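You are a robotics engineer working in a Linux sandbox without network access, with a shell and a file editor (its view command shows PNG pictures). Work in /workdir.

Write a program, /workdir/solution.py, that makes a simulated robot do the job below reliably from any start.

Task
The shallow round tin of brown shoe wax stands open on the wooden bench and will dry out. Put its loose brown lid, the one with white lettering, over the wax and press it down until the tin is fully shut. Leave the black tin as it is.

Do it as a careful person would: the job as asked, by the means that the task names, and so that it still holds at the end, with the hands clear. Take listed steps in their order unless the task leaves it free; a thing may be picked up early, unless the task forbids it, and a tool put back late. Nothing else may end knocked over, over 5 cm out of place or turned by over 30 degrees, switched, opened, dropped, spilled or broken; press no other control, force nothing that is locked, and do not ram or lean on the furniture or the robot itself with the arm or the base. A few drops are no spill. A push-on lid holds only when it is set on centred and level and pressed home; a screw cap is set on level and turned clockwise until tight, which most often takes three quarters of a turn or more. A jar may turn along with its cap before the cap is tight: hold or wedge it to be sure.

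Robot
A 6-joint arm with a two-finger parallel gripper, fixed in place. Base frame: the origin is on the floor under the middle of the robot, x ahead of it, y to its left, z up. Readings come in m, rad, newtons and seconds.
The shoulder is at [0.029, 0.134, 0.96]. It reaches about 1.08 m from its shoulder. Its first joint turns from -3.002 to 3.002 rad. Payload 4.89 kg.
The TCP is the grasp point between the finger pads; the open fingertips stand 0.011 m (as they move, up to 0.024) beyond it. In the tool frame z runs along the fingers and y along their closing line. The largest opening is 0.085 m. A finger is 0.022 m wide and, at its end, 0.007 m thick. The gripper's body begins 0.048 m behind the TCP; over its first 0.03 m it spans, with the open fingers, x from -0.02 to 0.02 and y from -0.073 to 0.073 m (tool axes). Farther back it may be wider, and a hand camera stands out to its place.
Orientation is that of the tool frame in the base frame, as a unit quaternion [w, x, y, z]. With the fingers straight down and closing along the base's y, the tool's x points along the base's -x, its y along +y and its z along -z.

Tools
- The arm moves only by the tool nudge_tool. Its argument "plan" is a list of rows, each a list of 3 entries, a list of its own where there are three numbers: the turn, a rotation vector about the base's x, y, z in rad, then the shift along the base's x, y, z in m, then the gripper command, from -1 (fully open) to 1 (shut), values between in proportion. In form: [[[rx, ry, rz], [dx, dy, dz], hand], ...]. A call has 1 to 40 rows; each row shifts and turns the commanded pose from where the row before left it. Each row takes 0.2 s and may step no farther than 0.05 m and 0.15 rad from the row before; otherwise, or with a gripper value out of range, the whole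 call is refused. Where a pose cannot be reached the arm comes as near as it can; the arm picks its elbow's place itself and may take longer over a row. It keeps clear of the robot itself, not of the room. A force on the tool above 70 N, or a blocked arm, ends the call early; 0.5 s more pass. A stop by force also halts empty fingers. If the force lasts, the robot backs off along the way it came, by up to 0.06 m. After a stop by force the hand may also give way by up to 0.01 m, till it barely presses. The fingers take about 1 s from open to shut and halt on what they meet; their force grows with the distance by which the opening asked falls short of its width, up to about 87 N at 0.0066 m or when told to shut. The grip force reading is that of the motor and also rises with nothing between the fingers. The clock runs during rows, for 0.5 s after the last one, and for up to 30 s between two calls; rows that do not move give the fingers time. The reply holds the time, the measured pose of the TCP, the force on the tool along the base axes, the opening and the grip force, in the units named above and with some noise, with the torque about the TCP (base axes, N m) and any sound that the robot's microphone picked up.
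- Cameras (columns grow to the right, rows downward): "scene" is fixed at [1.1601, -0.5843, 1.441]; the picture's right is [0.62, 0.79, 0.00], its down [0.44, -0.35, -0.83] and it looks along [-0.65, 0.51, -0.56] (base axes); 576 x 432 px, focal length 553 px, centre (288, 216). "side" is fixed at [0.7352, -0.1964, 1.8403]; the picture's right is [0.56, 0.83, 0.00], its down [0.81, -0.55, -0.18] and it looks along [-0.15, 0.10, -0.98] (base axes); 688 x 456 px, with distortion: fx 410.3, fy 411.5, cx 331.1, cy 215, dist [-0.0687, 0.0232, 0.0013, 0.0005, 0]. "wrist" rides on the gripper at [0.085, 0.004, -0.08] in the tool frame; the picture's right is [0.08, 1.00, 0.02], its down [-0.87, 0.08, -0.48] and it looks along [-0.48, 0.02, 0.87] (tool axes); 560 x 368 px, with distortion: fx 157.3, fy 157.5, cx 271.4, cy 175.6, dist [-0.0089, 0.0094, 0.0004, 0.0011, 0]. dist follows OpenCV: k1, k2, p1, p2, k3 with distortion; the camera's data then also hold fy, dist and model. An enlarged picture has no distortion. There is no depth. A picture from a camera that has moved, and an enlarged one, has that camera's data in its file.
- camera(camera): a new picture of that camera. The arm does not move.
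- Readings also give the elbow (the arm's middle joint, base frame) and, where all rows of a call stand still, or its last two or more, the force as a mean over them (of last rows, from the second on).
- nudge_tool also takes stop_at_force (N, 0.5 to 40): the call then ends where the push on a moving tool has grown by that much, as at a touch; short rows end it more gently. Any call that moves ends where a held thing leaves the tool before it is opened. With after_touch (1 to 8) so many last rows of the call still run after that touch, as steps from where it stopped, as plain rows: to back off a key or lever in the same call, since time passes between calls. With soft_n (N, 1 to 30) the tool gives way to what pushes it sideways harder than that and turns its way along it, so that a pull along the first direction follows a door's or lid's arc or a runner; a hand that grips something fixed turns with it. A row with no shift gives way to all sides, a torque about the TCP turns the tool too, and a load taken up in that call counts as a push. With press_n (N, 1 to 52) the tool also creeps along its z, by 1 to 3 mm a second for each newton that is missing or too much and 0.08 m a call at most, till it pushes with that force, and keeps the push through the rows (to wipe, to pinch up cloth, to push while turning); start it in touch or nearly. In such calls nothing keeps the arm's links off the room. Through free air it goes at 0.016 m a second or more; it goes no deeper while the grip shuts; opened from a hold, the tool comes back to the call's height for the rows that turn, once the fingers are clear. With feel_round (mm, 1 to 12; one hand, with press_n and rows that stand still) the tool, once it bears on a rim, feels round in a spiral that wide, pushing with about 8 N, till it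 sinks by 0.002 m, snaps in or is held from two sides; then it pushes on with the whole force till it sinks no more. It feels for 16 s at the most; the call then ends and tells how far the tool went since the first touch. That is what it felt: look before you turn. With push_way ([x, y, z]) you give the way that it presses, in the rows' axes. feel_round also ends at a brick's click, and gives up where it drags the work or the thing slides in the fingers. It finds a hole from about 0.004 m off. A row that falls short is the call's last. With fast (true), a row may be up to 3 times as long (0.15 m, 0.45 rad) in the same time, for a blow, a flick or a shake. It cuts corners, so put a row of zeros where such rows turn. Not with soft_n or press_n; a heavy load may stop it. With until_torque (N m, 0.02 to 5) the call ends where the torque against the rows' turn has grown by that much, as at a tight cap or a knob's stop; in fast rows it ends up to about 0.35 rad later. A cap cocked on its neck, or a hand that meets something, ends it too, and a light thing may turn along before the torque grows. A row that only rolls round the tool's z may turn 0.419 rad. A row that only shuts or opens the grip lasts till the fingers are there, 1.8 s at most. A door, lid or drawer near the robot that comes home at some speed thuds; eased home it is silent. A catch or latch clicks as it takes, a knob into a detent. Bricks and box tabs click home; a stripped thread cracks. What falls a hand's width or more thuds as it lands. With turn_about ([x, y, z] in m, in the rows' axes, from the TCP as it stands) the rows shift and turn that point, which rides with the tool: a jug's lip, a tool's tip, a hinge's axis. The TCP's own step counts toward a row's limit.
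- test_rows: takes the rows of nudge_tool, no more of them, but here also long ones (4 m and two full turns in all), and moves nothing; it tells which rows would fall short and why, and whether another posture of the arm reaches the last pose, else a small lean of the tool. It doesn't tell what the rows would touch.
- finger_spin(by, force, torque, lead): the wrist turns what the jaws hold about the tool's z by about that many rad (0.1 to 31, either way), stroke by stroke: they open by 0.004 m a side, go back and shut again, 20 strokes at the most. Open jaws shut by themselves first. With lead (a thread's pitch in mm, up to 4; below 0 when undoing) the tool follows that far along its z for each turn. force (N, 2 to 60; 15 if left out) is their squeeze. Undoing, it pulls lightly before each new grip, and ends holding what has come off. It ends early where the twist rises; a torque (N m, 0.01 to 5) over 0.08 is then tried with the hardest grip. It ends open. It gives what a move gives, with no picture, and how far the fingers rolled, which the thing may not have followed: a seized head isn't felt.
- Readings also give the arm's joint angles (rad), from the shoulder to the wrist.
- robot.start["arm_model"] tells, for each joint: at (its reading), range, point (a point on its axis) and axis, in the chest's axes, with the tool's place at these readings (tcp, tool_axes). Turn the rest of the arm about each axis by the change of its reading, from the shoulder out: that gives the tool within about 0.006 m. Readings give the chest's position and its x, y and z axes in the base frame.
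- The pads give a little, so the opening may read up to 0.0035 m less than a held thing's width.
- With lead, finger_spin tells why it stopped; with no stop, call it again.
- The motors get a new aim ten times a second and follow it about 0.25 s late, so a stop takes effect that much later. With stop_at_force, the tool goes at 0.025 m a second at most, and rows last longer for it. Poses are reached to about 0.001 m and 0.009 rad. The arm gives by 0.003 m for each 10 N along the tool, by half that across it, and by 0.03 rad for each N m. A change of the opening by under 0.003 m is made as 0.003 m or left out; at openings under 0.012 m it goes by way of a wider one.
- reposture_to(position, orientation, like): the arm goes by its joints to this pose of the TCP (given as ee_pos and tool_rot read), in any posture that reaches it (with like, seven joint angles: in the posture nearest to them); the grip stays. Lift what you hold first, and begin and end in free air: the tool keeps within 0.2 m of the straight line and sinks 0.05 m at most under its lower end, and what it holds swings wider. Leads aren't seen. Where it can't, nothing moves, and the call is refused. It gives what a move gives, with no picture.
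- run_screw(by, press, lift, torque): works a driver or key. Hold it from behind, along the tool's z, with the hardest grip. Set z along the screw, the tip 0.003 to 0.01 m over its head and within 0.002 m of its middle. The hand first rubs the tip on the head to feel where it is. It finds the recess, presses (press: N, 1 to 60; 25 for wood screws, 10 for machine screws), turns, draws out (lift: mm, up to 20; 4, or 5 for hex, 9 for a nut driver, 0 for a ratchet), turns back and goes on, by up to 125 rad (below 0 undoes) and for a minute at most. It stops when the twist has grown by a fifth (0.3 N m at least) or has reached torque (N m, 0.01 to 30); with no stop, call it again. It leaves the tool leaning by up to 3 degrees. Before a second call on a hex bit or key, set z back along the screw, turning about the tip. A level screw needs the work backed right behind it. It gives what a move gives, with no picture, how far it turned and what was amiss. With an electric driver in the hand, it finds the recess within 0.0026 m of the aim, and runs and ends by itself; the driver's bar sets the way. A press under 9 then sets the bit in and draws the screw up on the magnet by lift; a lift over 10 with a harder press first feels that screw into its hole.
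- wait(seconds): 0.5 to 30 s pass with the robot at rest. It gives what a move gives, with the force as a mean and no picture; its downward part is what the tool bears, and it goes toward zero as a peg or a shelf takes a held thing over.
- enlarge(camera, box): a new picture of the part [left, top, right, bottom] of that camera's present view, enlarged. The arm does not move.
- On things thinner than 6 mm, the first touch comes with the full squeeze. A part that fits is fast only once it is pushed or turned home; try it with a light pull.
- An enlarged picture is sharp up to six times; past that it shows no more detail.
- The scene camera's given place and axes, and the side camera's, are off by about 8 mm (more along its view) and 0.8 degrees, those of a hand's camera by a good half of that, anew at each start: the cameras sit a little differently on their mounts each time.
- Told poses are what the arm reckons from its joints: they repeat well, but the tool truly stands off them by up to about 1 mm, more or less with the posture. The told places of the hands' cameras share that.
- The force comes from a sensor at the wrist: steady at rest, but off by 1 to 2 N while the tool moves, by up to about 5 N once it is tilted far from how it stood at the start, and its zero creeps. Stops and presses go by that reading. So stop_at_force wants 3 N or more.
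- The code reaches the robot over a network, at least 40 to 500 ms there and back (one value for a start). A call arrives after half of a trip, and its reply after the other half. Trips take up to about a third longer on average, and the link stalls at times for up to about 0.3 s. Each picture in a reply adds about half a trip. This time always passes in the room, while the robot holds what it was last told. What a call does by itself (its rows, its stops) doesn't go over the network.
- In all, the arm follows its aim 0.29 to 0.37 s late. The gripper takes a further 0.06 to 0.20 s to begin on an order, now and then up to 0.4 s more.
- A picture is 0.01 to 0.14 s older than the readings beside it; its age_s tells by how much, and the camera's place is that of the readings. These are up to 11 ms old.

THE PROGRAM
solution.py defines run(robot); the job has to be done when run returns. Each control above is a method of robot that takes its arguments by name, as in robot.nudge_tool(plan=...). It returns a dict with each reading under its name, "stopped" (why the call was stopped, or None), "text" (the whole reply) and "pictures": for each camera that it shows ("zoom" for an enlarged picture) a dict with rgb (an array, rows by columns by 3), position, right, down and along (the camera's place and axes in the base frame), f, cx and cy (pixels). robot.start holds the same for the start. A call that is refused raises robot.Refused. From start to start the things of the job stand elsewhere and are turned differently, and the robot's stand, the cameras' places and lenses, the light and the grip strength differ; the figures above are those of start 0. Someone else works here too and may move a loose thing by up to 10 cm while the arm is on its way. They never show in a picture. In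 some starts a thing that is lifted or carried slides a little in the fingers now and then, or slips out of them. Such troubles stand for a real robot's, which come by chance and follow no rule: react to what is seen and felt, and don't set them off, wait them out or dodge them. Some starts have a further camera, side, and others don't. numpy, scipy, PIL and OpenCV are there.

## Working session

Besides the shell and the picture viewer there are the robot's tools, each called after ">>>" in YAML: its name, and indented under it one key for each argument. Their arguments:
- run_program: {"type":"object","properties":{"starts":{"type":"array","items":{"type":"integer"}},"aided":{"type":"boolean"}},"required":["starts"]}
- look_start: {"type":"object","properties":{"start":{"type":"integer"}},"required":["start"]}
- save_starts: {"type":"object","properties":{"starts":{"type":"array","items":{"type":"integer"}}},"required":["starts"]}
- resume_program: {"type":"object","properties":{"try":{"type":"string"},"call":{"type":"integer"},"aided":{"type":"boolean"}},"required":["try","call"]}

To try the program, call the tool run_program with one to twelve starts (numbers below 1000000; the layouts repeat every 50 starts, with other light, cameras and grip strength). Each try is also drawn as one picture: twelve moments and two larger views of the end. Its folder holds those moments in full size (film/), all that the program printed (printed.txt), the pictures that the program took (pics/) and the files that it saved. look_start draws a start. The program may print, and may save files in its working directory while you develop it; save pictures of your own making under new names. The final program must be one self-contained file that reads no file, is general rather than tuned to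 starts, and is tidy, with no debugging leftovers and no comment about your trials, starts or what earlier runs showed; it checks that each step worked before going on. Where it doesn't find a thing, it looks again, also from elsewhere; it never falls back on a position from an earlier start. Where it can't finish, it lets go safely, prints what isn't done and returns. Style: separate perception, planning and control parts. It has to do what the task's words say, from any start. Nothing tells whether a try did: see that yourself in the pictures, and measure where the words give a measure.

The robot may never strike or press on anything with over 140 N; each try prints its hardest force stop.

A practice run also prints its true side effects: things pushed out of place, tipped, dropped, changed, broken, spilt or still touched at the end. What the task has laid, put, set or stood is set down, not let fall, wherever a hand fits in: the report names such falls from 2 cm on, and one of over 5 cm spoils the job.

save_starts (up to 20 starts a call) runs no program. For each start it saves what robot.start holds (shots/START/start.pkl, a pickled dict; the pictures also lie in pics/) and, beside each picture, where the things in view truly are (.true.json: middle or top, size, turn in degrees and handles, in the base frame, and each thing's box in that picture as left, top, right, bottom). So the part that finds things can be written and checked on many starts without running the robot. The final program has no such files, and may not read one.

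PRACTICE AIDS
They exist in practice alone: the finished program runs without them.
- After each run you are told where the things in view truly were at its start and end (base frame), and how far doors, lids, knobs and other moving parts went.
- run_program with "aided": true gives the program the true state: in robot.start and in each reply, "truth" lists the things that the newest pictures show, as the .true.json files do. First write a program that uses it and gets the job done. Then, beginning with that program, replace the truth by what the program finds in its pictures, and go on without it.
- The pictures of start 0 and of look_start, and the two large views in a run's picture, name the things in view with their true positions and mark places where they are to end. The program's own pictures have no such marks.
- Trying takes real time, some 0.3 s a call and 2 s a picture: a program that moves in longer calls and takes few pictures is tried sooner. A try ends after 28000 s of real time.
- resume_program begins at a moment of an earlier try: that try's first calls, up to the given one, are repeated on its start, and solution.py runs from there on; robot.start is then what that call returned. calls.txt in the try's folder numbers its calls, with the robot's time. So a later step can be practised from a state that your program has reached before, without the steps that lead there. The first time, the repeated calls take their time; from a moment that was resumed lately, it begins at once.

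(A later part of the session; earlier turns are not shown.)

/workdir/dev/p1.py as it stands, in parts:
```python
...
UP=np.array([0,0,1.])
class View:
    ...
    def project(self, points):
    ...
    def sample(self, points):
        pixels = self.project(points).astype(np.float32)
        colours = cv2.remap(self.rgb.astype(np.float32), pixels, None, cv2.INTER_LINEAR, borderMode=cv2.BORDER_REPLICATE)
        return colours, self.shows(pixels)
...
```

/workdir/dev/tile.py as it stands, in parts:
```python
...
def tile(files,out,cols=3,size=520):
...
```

View /workdir/runs/004_start23/film.png

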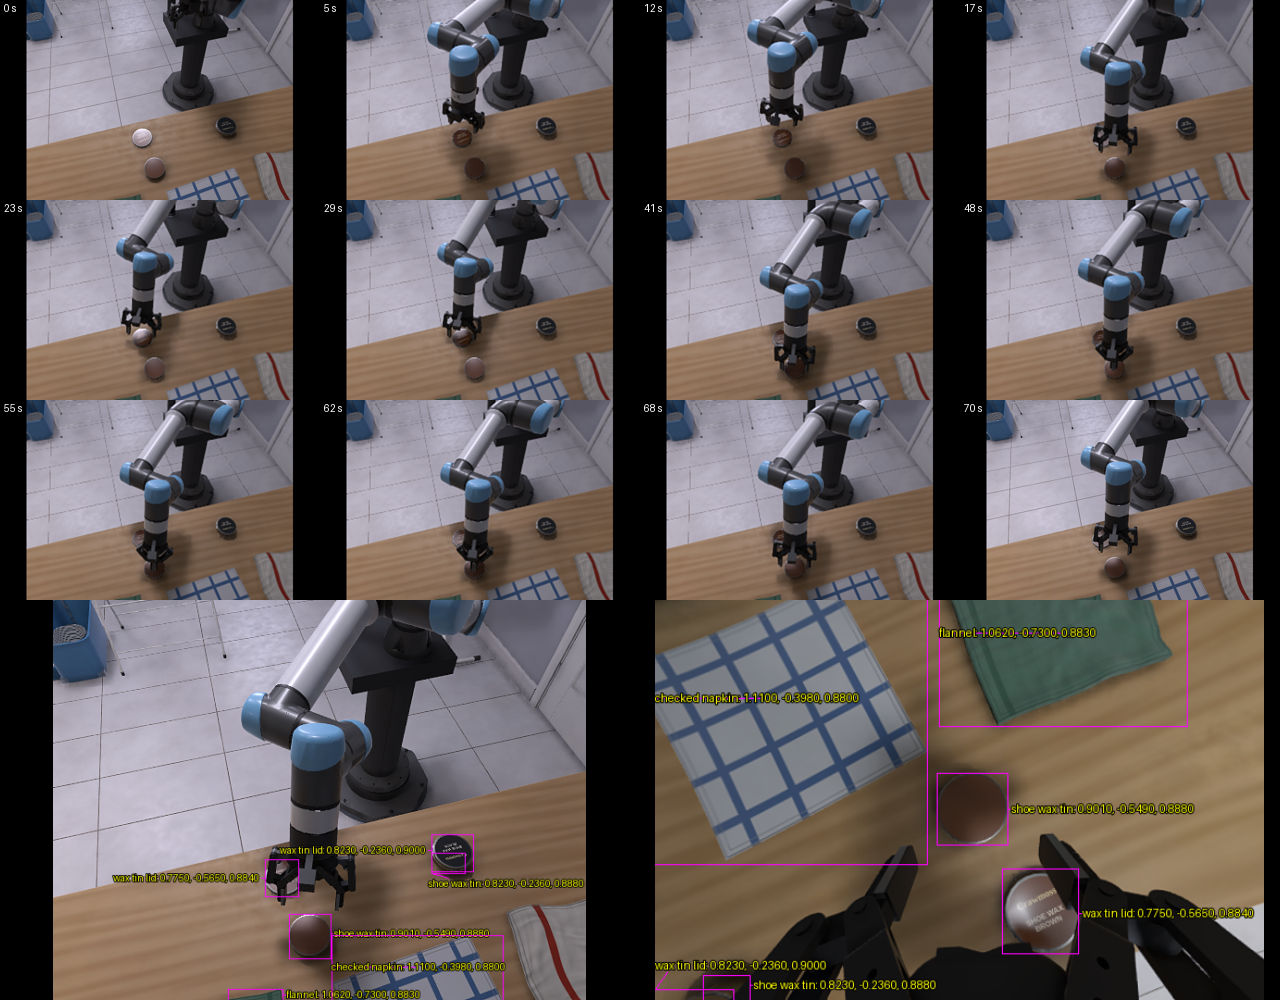

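```bash
cd /workdir && head -6 runs/004_start23/printed.txt | cut -c1-200; cat > dev/zs.py <<'E'
import sys,pickle,cv2
sys.path.insert(0,'dev'); from tile import tile
tags=sys.argv[1].split(','); ims=[]
for d in sys.argv[4:]:
    for n,r,e in pickle.load(open(d+'/log.pkl','rb')):
        if n=='zoom' and e['tag'] in tags:
            im=r['pictures']['zoom']['rgb'][...,::-1].copy(); cv2.putText(im,d[-3:]+e['tag'],(5,25),0,0.8,(0,255,255),2); ims.append(im)
tile(ims,'dev/t.png',int(sys.argv[2]),int(sys.argv[3]))
E
python3 dev/zs.py held,grasp,tin_beside,shut 4 420 runs/004_start19 runs/004_start23; python3 - <<'E'
import pickle,numpy as np
for n,r,e in pickle.load(open('runs/004_start19/log.pkl','rb'))[:22]:
    if n=='cam': w=r['pictures']['wrist']
    if n=='zoom' and e['cam']=='wrist':
        p=r['pictures']['zoom'];k=p['f']/w['f'];H,W=p['rgb'].shape[:2]
        print(e['box'],np.round([(0-p['cx'])/k+w['cx'],(0-p['cy'])/k+w['cy'],(W-p['cx'])/k+w['cx'],(H-p['cy'])/k+w['cy']],1),(H,W),round(k,2),p['along'])
E
```

```text
move 4.6 [0.78, -0.5542, 0.9937] [0.083, 0.342, 0.936, -0.028] F [-0.1, 0.6, -0.6] [-0.1, -0.03, -0.01] o 0.0851 0.0 q 0.419 -0.108 | None | []
   err [-0.2  1.2  0.2] [-0.003  0.001 -0.002]
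move 8.8 [0.7583, -0.5547, 0.9857] [0.08, 0.887, 0.453, 0.038] F [-0.5, -0.3, -0.3] [0.02, -0.07, 0.01] o 0.0851 0.1 q 0.606 1.37 | None | []
   err [ 0.1 -0.3 -0.8] [-0.002 -0.002  0.001]
move 12.3 [0.7579, -0.5548, 0.9868] [0.036, 0.97, -0.227, 0.078] F [0.0, 0.5, -0.4] [-0.07, -0.01, -0.01] o 0.0851 0.1 q 0.592 2.773 | None | []
   err [-0.3 -0.4  0.3] [ 0.001  0.002 -0.003]
[238, 156, 330, 240] [219.5 155.5 348.3 240.4] (369, 560) 4.35 [ 0.35   -0.2005 -0.9151]
[414, 0, 544, 139] [374.2 -16.9 607.2 136.7] (369, 560) 2.4 [ 0.3503 -0.2007 -0.9149]
[235, 148, 333, 237] [215.5 147.3 352.2 237.4] (369, 560) 4.09 [-0.1844 -0.3697 -0.9106]
[234, 148, 333, 237] [214.9 147.3 351.7 237.4] (369, 560) 4.09 [-0.3907  0.1113 -0.9138]
[86, 228, 173, 292] [ 66.1 229.  172.8 299.3] (369, 560) 5.25 [-0.3908  0.1111 -0.9138]
[217, 138, 349, 270] [180.4 136.8 385.  271.5] (369, 560) 2.74 [ 0.1156 -0.0666 -0.9911]
[218, 103, 350, 230] [184.7 100.  382.6 230.4] (369, 560) 2.83 [-0.4059  0.0144 -0.9138]
[217, 101, 350, 229] [183.3  97.9 383.  229.4] (369, 560) 2.8 [-0.3885  0.1166 -0.9141]
```

View /workdir/dev/t.png

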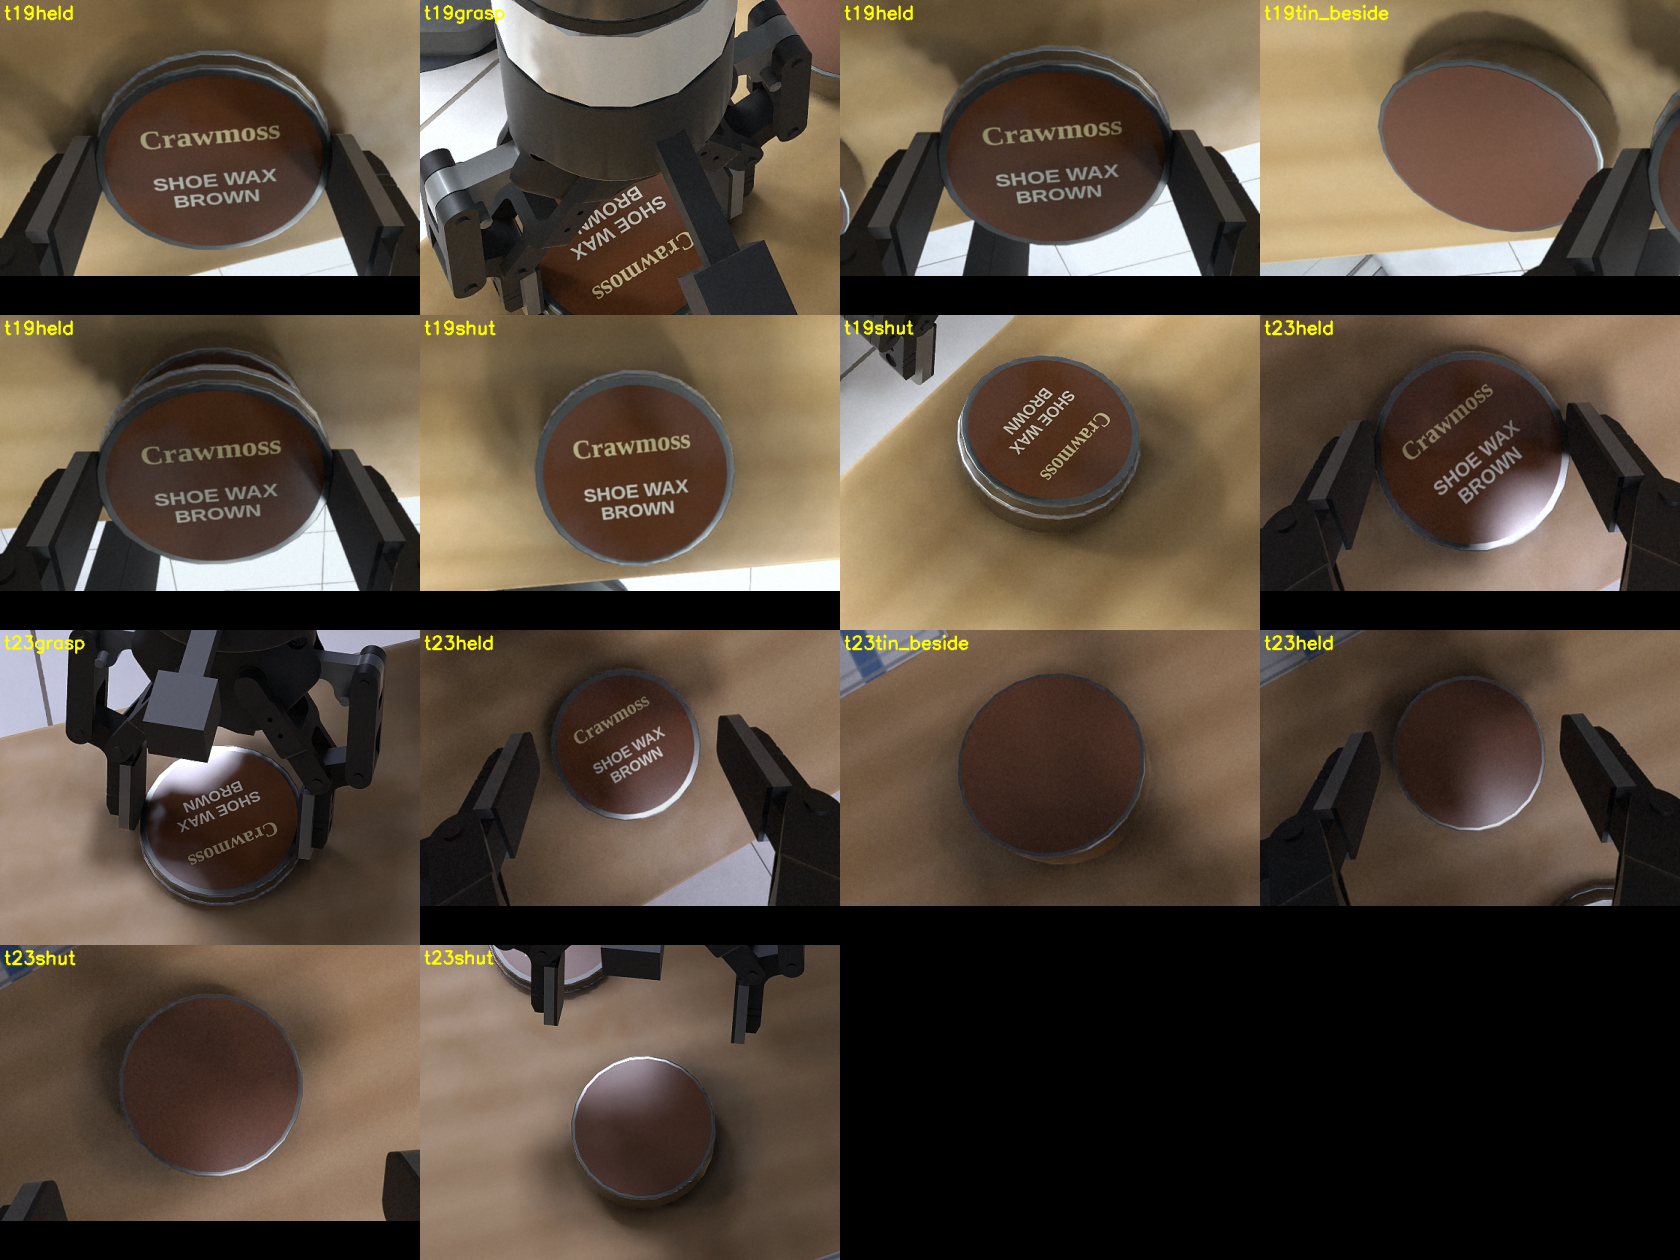

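```bash
cd /workdir && cat > dev/p2.py <<'E'
import sys; sys.path.insert(0,'dev')
from p1 import *
from scipy.optimize import least_squares
def redness(c):
    t=np.log(c+15); return t[...,0]-(t[...,1]+t[...,2])/2
def trace(view,guess,dbg=None):
    step=0.0006
    ticks=np.arange(-0.07,0.07,step)
    grid=guess+np.stack(np.meshgrid(ticks,ticks,[0.0]),-1)[:,:,0]
    colours,seen=view.sample(grid)
    red=cv2.GaussianBlur(redness(colours),(0,0),0.9)
    fall=-(cv2.Scharr(red,-1,1,0,scale=1/32)+1j*cv2.Scharr(red,-1,0,1,scale=1/32))
    fall*=seen/(abs(fall)+0.02)
    k=np.arange(-75,76)*step; off=k[None]+1j*k[:,None]; best=(-1,)
    for radius in np.arange(0.029,0.042,step):
        ring=np.exp(-0.5*((abs(off)-radius)/step)**2); ring=ring/ring.sum()*np.exp(1j*np.angle(off))
        sc=cv2.filter2D(fall.real.copy(),-1,ring.real.copy(),borderType=0)+cv2.filter2D(fall.imag.copy(),-1,ring.imag.copy(),borderType=0)
        i=np.unravel_index(sc.argmax(),sc.shape)
        if sc[i]>best[0]: best=(sc[i],grid[i],radius)
    score,centre,radius=best
    a=np.linspace(0,2*np.pi,720,endpoint=False); spokes=np.c_[np.cos(a),np.sin(a),0*a]
    basis=np.c_[a*0+1,np.cos(a),np.sin(a),np.cos(2*a),np.sin(2*a)]
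    outline=np.full(len(a),radius)
    for band in (0.003,0.002,0.0015):
        across=np.arange(-band-0.001,band+0.001,0.00005)
        col,seen=view.sample(centre+(outline[:,None]+across)[...,None]*spokes[:,None])
        col=ndimage.gaussian_filter1d(col,3,axis=0,mode='wrap')
        if MODE==0 or band>0.0015: sig=redness(col)
        elif MODE==1: sig=(col[...,0]-col[...,1:].mean(-1))/col[:,:10].mean((1,2))[:,None]
        else:
            ins=col[:,(across>-0.0014)&(across<-0.0006)].mean(1); out=col[:,(across>0.0004)&(across<0.0009)].mean(1)
            w=ins-out; w/=np.linalg.norm(w,axis=1)[:,None]+1e-6
            sig=(col*w[:,None]).sum(-1)/(ins.mean(1)[:,None]+15)
        drop=-ndimage.gaussian_filter1d(sig,5,axis=1,order=1)*20
        drop[:,abs(across)>(band if band>0.0015 or MODE<2 else 0.0006)]=-1
        found=outline+across[drop.argmax(1)]; ok=seen.all(1)&(drop.max(1)>0.06)
        for tol in (band,0.001,0.0006,0.0004,0.0003):
            w=ok/(1+((found-outline)/tol)**4)
            outline=outline+basis@np.linalg.solve((basis.T*w)@basis+np.diag([.1,.1,.1,3,3]),(basis.T*w)@(found-outline))
    good=ok&(abs(found-outline)<0.0003)
    pts=centre+found[:,None]*spokes
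    inner=np.linalg.norm(grid-pts[good].mean(0) if 0 else grid-centre,axis=-1)<0.85*radius
    grey=cv2.GaussianBlur(np.log(colours[...,1]+15),(0,0),0.7)
    th=cv2.morphologyEx(grey,cv2.MORPH_TOPHAT,np.ones((9,9)))
    info=dict(score=score,rad=outline.mean()*1000,share=good.mean(),rms=np.std((found-outline)[good])*1000,drop=np.median(drop.max(1)),text=np.percentile(th[inner],95))
    return view.project(pts[good][::3]),centre,info
def resid(view,px,c,r,n=UP):
    d=np.c_[(px-view.middle)/view.focal,np.ones(len(px))]@view.axes.T
    P=view.origin+d*((c-view.origin)@n/(d@n))[:,None]
    return (np.linalg.norm(P-c,axis=1)/r-1)*0.035
MODE=0
if __name__=='__main__':
  import pickle,time
  np.set_printoptions(precision=2,suppress=True,linewidth=200)
  for MODE in (0,1,2):
    for d in sys.argv[1:]:
        obs=[]
        for n,r,e in pickle.load(open(d+'/log.pkl','rb')):
            if n!='zoom' or e['tag']=='grasp': continue
            v=View(r['pictures']['zoom']); t0=time.time(); px,c,info=trace(v,e['X'])
            if MODE==0: print(e['cam'],e['tag'],' '.join('%s %.2f'%kv for kv in info.items()),'%.2fs'%(time.time()-t0))
            if e['cam']=='wrist': obs.append((e['tag'],v.picture,px,c,info))
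        cal=[o for o in obs if o[0] in('lid','tin') and o[4]['share']>0.5]
        if '19' in d: cal=[o for o in cal if o[0]=='lid' or o is cal[1]]
        def f(x):
            return np.concatenate([resid(View(p,x[:6]),px,x[6+4*(t=='tin'):9+4*(t=='tin')],x[9+4*(t=='tin')])/0.001 for t,p,px,c,i in cal]+[x[:3]/0.004,x[3:6]/0.008])
        s=least_squares(f,np.r_[np.zeros(6),cal[0][3],0.035,cal[1][3],0.035],x_scale=0.001); x=s.x; print('MODE',MODE,x*1000,np.std(s.fun))
        if MODE==2:
          for t,p,px,c,i in obs:
            r=x[9+4*(i['text']<0.15)]; v=View(p,x[:6])
            s=least_squares(lambda y:resid(v,px,y,r)*1000,c,x_scale=0.001)
            s2=least_squares(lambda y:resid(v,px,y[:3],r,np.r_[y[3:],1])*1000,np.r_[s.x,0,0],x_scale=0.001)
            print('  ',t,s.x*1000,'%.3f'%np.std(s.fun),s2.x*1000,'%.3f'%np.std(s2.fun),'%.2f'%i['share'])
E
python3 dev/p2.py runs/004_start19 runs/004_start23
```

```text
scene cand score 0.18 rad 39.96 share 0.52 rms 0.09 drop 0.16 text 0.89 0.18s
scene cand score 0.67 rad 35.50 share 0.79 rms 0.01 drop 0.57 text 0.63 0.16s
scene cand score 0.75 rad 35.96 share 1.00 rms 0.08 drop 0.48 text 0.04 0.16s
wrist lid score 0.81 rad 35.21 share 1.00 rms 0.02 drop 0.46 text 0.70 0.16s
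wrist tin score 0.76 rad 34.25 share 0.99 rms 0.09 drop 0.36 text 0.03 0.16s
wrist lid score 0.82 rad 35.08 share 1.00 rms 0.03 drop 0.43 text 0.66 0.16s
wrist lid score 0.71 rad 35.11 share 0.84 rms 0.04 drop 0.39 text 0.69 0.16s
wrist tin score 0.73 rad 34.23 share 1.00 rms 0.08 drop 0.39 text 0.02 0.16s
wrist lid score 0.84 rad 34.99 share 1.00 rms 0.02 drop 0.45 text 0.67 0.16s
wrist tin score 0.17 rad 51.84 share 0.22 rms 0.12 drop 0.01 text 0.02 0.16s
wrist lid score 0.84 rad 35.17 share 1.00 rms 0.04 drop 0.47 text 0.79 0.16s
wrist held score 0.80 rad 35.38 share 1.00 rms 0.06 drop 0.52 text 0.65 0.16s
wrist held score 0.81 rad 35.31 share 1.00 rms 0.06 drop 0.49 text 0.65 0.16s
wrist tin_beside score 0.67 rad 33.84 share 0.90 rms 0.08 drop 0.32 text 0.02 0.17s
wrist held score 0.80 rad 35.40 share 1.00 rms 0.07 drop 0.49 text 0.61 0.17s
wrist seated score 0.80 rad 37.56 share 1.00 rms 0.08 drop 0.47 text 0.61 0.17s
scene seated score 0.49 rad 37.18 share 0.54 rms 0.13 drop 0.38 text 0.63 0.17s
wrist seated score 0.80 rad 36.63 share 1.00 rms 0.04 drop 0.38 text 0.63 0.17s
scene seated score 0.64 rad 36.29 share 0.72 rms 0.06 drop 0.43 text 0.72 0.17s
wrist shut score 0.84 rad 36.18 share 1.00 rms 0.04 drop 0.46 text 0.74 0.17s
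scene shut score 0.84 rad 36.31 share 1.00 rms 0.04 drop 0.46 text 0.78 0.17s
MODE 0 [  -0.68   -1.24    0.19    3.23   -1.76   -4.27  773.71 -431.13  887.62   34.81 1108.17  662.23  -79.44  219.38] 0.09318146934835651
scene cand score 0.15 rad 33.66 share 0.45 rms 0.13 drop 0.07 text 0.85 0.18s
scene cand score 0.27 rad 33.70 share 0.51 rms 0.02 drop 0.07 text 0.15 0.16s
scene cand score 0.60 rad 34.06 share 0.89 rms 0.07 drop 0.35 text 0.01 0.16s
wrist lid score 0.82 rad 35.69 share 1.00 rms 0.03 drop 0.45 text 0.71 0.15s
wrist tin score 0.59 rad 35.09 share 0.83 rms 0.08 drop 0.38 text 0.06 0.16s
wrist lid score 0.82 rad 35.83 share 1.00 rms 0.03 drop 0.45 text 0.69 0.16s
wrist tin score 0.72 rad 35.11 share 1.00 rms 0.09 drop 0.34 text 0.07 0.16s
wrist lid score 0.84 rad 35.72 share 1.00 rms 0.03 drop 0.50 text 0.77 0.16s
wrist tin score 0.74 rad 34.57 share 1.00 rms 0.08 drop 0.37 text 0.07 0.16s
wrist lid score 0.83 rad 36.33 share 1.00 rms 0.03 drop 0.46 text 0.69 0.15s
wrist tin score 0.75 rad 34.90 share 1.00 rms 0.07 drop 0.41 text 0.05 0.16s
wrist tin score 0.74 rad 35.00 share 1.00 rms 0.08 drop 0.39 text 0.06 0.16s
wrist lid score 0.82 rad 36.03 share 1.00 rms 0.04 drop 0.45 text 0.69 0.16s
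wrist held score 0.73 rad 36.48 share 0.88 rms 0.08 drop 0.42 text 0.71 0.15s
wrist held score 0.32 rad 28.04 share 1.00 rms 0.03 drop 0.44 text 0.65 0.15s
wrist tin_beside score 0.75 rad 34.87 share 1.00 rms 0.08 drop 0.41 text 0.05 0.15s
wrist held score 0.65 rad 29.55 share 0.95 rms 0.07 drop 0.38 text 0.06 0.15s
wrist seated score 0.65 rad 35.45 share 0.91 rms 0.09 drop 0.36 text 0.06 0.16s
scene seated score 0.59 rad 33.87 share 0.83 rms 0.08 drop 0.37 text 0.05 0.16s
wrist seated score 0.68 rad 35.03 share 0.98 rms 0.08 drop 0.38 text 0.05 0.15s
scene seated score 0.62 rad 33.80 share 0.86 rms 0.08 drop 0.35 text 0.05 0.16s
wrist shut score 0.73 rad 34.98 share 1.00 rms 0.08 drop 0.39 text 0.05 0.15s
scene shut score 0.64 rad 33.82 share 0.88 rms 0.08 drop 0.37 text 0.03 0.16s
MODE 0 [   1.28    1.59    4.92    1.42   -9.4    -1.73  772.6  -565.44  887.92   35.    902.03 -550.56  896.02   34.85] 0.14548809256229453
MODE 1 [  -0.68   -1.18    0.15    3.67   -1.78   -4.96  773.68 -431.13  887.61   34.86 1107.07  663.06  -79.61  219.03] 0.07814302109104285
MODE 1 [   1.31    1.58    4.91    1.37   -9.56   -1.6   772.58 -565.45  887.92   35.03  902.01 -550.58  896.07   34.87] 0.13468648950011766
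MODE 2 [  -0.64   -1.23   -0.1     3.3    -2.13   -7.88  773.65 -431.13  887.74   34.91  848.31   14.8   639.36   82.95] 0.09690489364292117
   lid [ 773.59 -431.18  887.82] 0.038 [ 773.64 -431.18  887.72    0.23    4.4 ] 0.027 1.00
   tin [848.31  14.8  639.36] 0.112 [848.02  14.28 640.03  -4.02   4.93] 0.082 1.00
   lid [ 773.7  -431.17  887.5 ] 0.030 [ 773.7  -431.21  887.39    2.9     1.26] 0.023 1.00
   lid [ 773.57 -431.15  887.71] 0.040 [ 773.54 -431.16  887.65    0.27   -3.43] 0.034 0.93
   tin [623.5  117.69 658.2 ] 0.242 [621.6  122.31 654.76   2.53 -10.99] 0.125 1.00
   lid [ 773.68 -431.08  887.66] 0.030 [ 773.59 -430.97  887.57  -11.77   12.81] 0.025 1.00
   tin [ 716.47 -225.81  734.19] 1.225 [  824.06  -135.55  1037.21 -1756.23   454.  ] 0.000 0.29
   lid [ 773.69 -431.17  887.98] 0.107 [ 773.74 -431.05  887.82   11.68   11.31] 0.085 1.00
   held [ 774.02 -430.97  887.53] 0.041 [ 774.   -430.99  887.51   -0.23   -2.29] 0.030 0.98
   held [ 774.32 -431.47  922.35] 0.043 [ 774.3  -431.49  922.33   -0.21   -2.38] 0.033 1.00
   tin_beside [ 655.58 -151.07  735.2 ] 0.223 [ 653.92 -148.69  732.45    8.79  -11.74] 0.114 0.86
   held [ 775.   -296.15  922.64] 0.089 [ 774.93 -296.23  922.56    1.5    -6.78] 0.036 0.99
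   seated [ 775.02 -295.84  905.22] 0.045 [ 774.95 -295.87  905.12    2.28   -2.19] 0.025 0.99
   seated [ 774.92 -296.04  905.04] 0.041 [ 774.87 -296.06  904.95    1.86   -2.87] 0.030 1.00
   shut [ 775.72 -296.42  903.96] 0.098 [ 775.74 -296.33  903.66   13.48    9.76] 0.071 1.00
MODE 2 [   1.33    1.6     5.01    1.51   -9.66   -1.63  772.57 -565.46  887.94   35.01  902.06 -550.57  895.98   34.87] 0.14319509643893502
   lid [ 772.42 -565.38  888.16] 0.039 [ 772.47 -565.39  888.06    1.23    3.87] 0.028 1.00
   tin [ 901.6  -550.39  896.35] 0.142 [ 902.15 -550.52  895.87   -3.67    6.02] 0.092 0.81
   lid [ 772.55 -565.52  888.06] 0.026 [ 772.54 -565.53  888.01   -0.5     1.26] 0.025 1.00
   tin [ 902.14 -550.63  895.99] 0.109 [ 902.23 -550.63  895.86    1.      5.64] 0.095 1.00
   lid [ 772.65 -565.29  887.44] 0.045 [ 772.66 -565.25  887.47    1.15    6.  ] 0.042 1.00
   tin [ 902.3  -550.31  895.38] 0.085 [ 902.28 -550.3   895.42    0.43    1.37] 0.084 1.00
   lid [ 772.5  -565.63  888.07] 0.032 [ 772.47 -565.57  888.01   -4.22    6.27] 0.029 1.00
   tin [ 901.71 -550.71  896.26] 0.085 [ 901.75 -550.7   896.22   -0.52    0.71] 0.084 0.99
   tin [ 902.09 -550.61  895.82] 0.076 [ 902.13 -550.58  895.86    6.02    3.81] 0.076 1.00
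   lid [ 772.55 -565.31  887.9 ] 0.031 [ 772.59 -565.24  887.9     4.33    8.89] 0.029 1.00
   held [ 772.16 -566.    887.86] 0.044 [ 772.1  -566.01  887.93   -6.36   -0.17] 0.041 1.00
   held [ 775.27 -565.72  887.93] 0.045 [ 775.23 -565.76  887.96   -6.12   -4.83] 0.043 1.00
   tin_beside [ 902.   -550.46  895.78] 0.078 [ 902.   -550.46  895.79    0.37   -0.53] 0.078 1.00
   held [ 901.78 -550.4   895.99] 0.085 [ 901.83 -550.37  895.92    7.51    2.46] 0.083 1.00
   seated [ 901.48 -550.42  897.  ] 0.087 [ 901.51 -550.43  896.93    4.79   -1.47] 0.086 0.97
   seated [ 901.75 -550.44  895.82] 0.077 [ 901.78 -550.43  895.77    4.99    1.13] 0.076 1.00
   shut [ 900.81 -549.4   895.73] 0.076 [ 900.83 -549.34  895.73    1.53    8.05] 0.076 1.00
```

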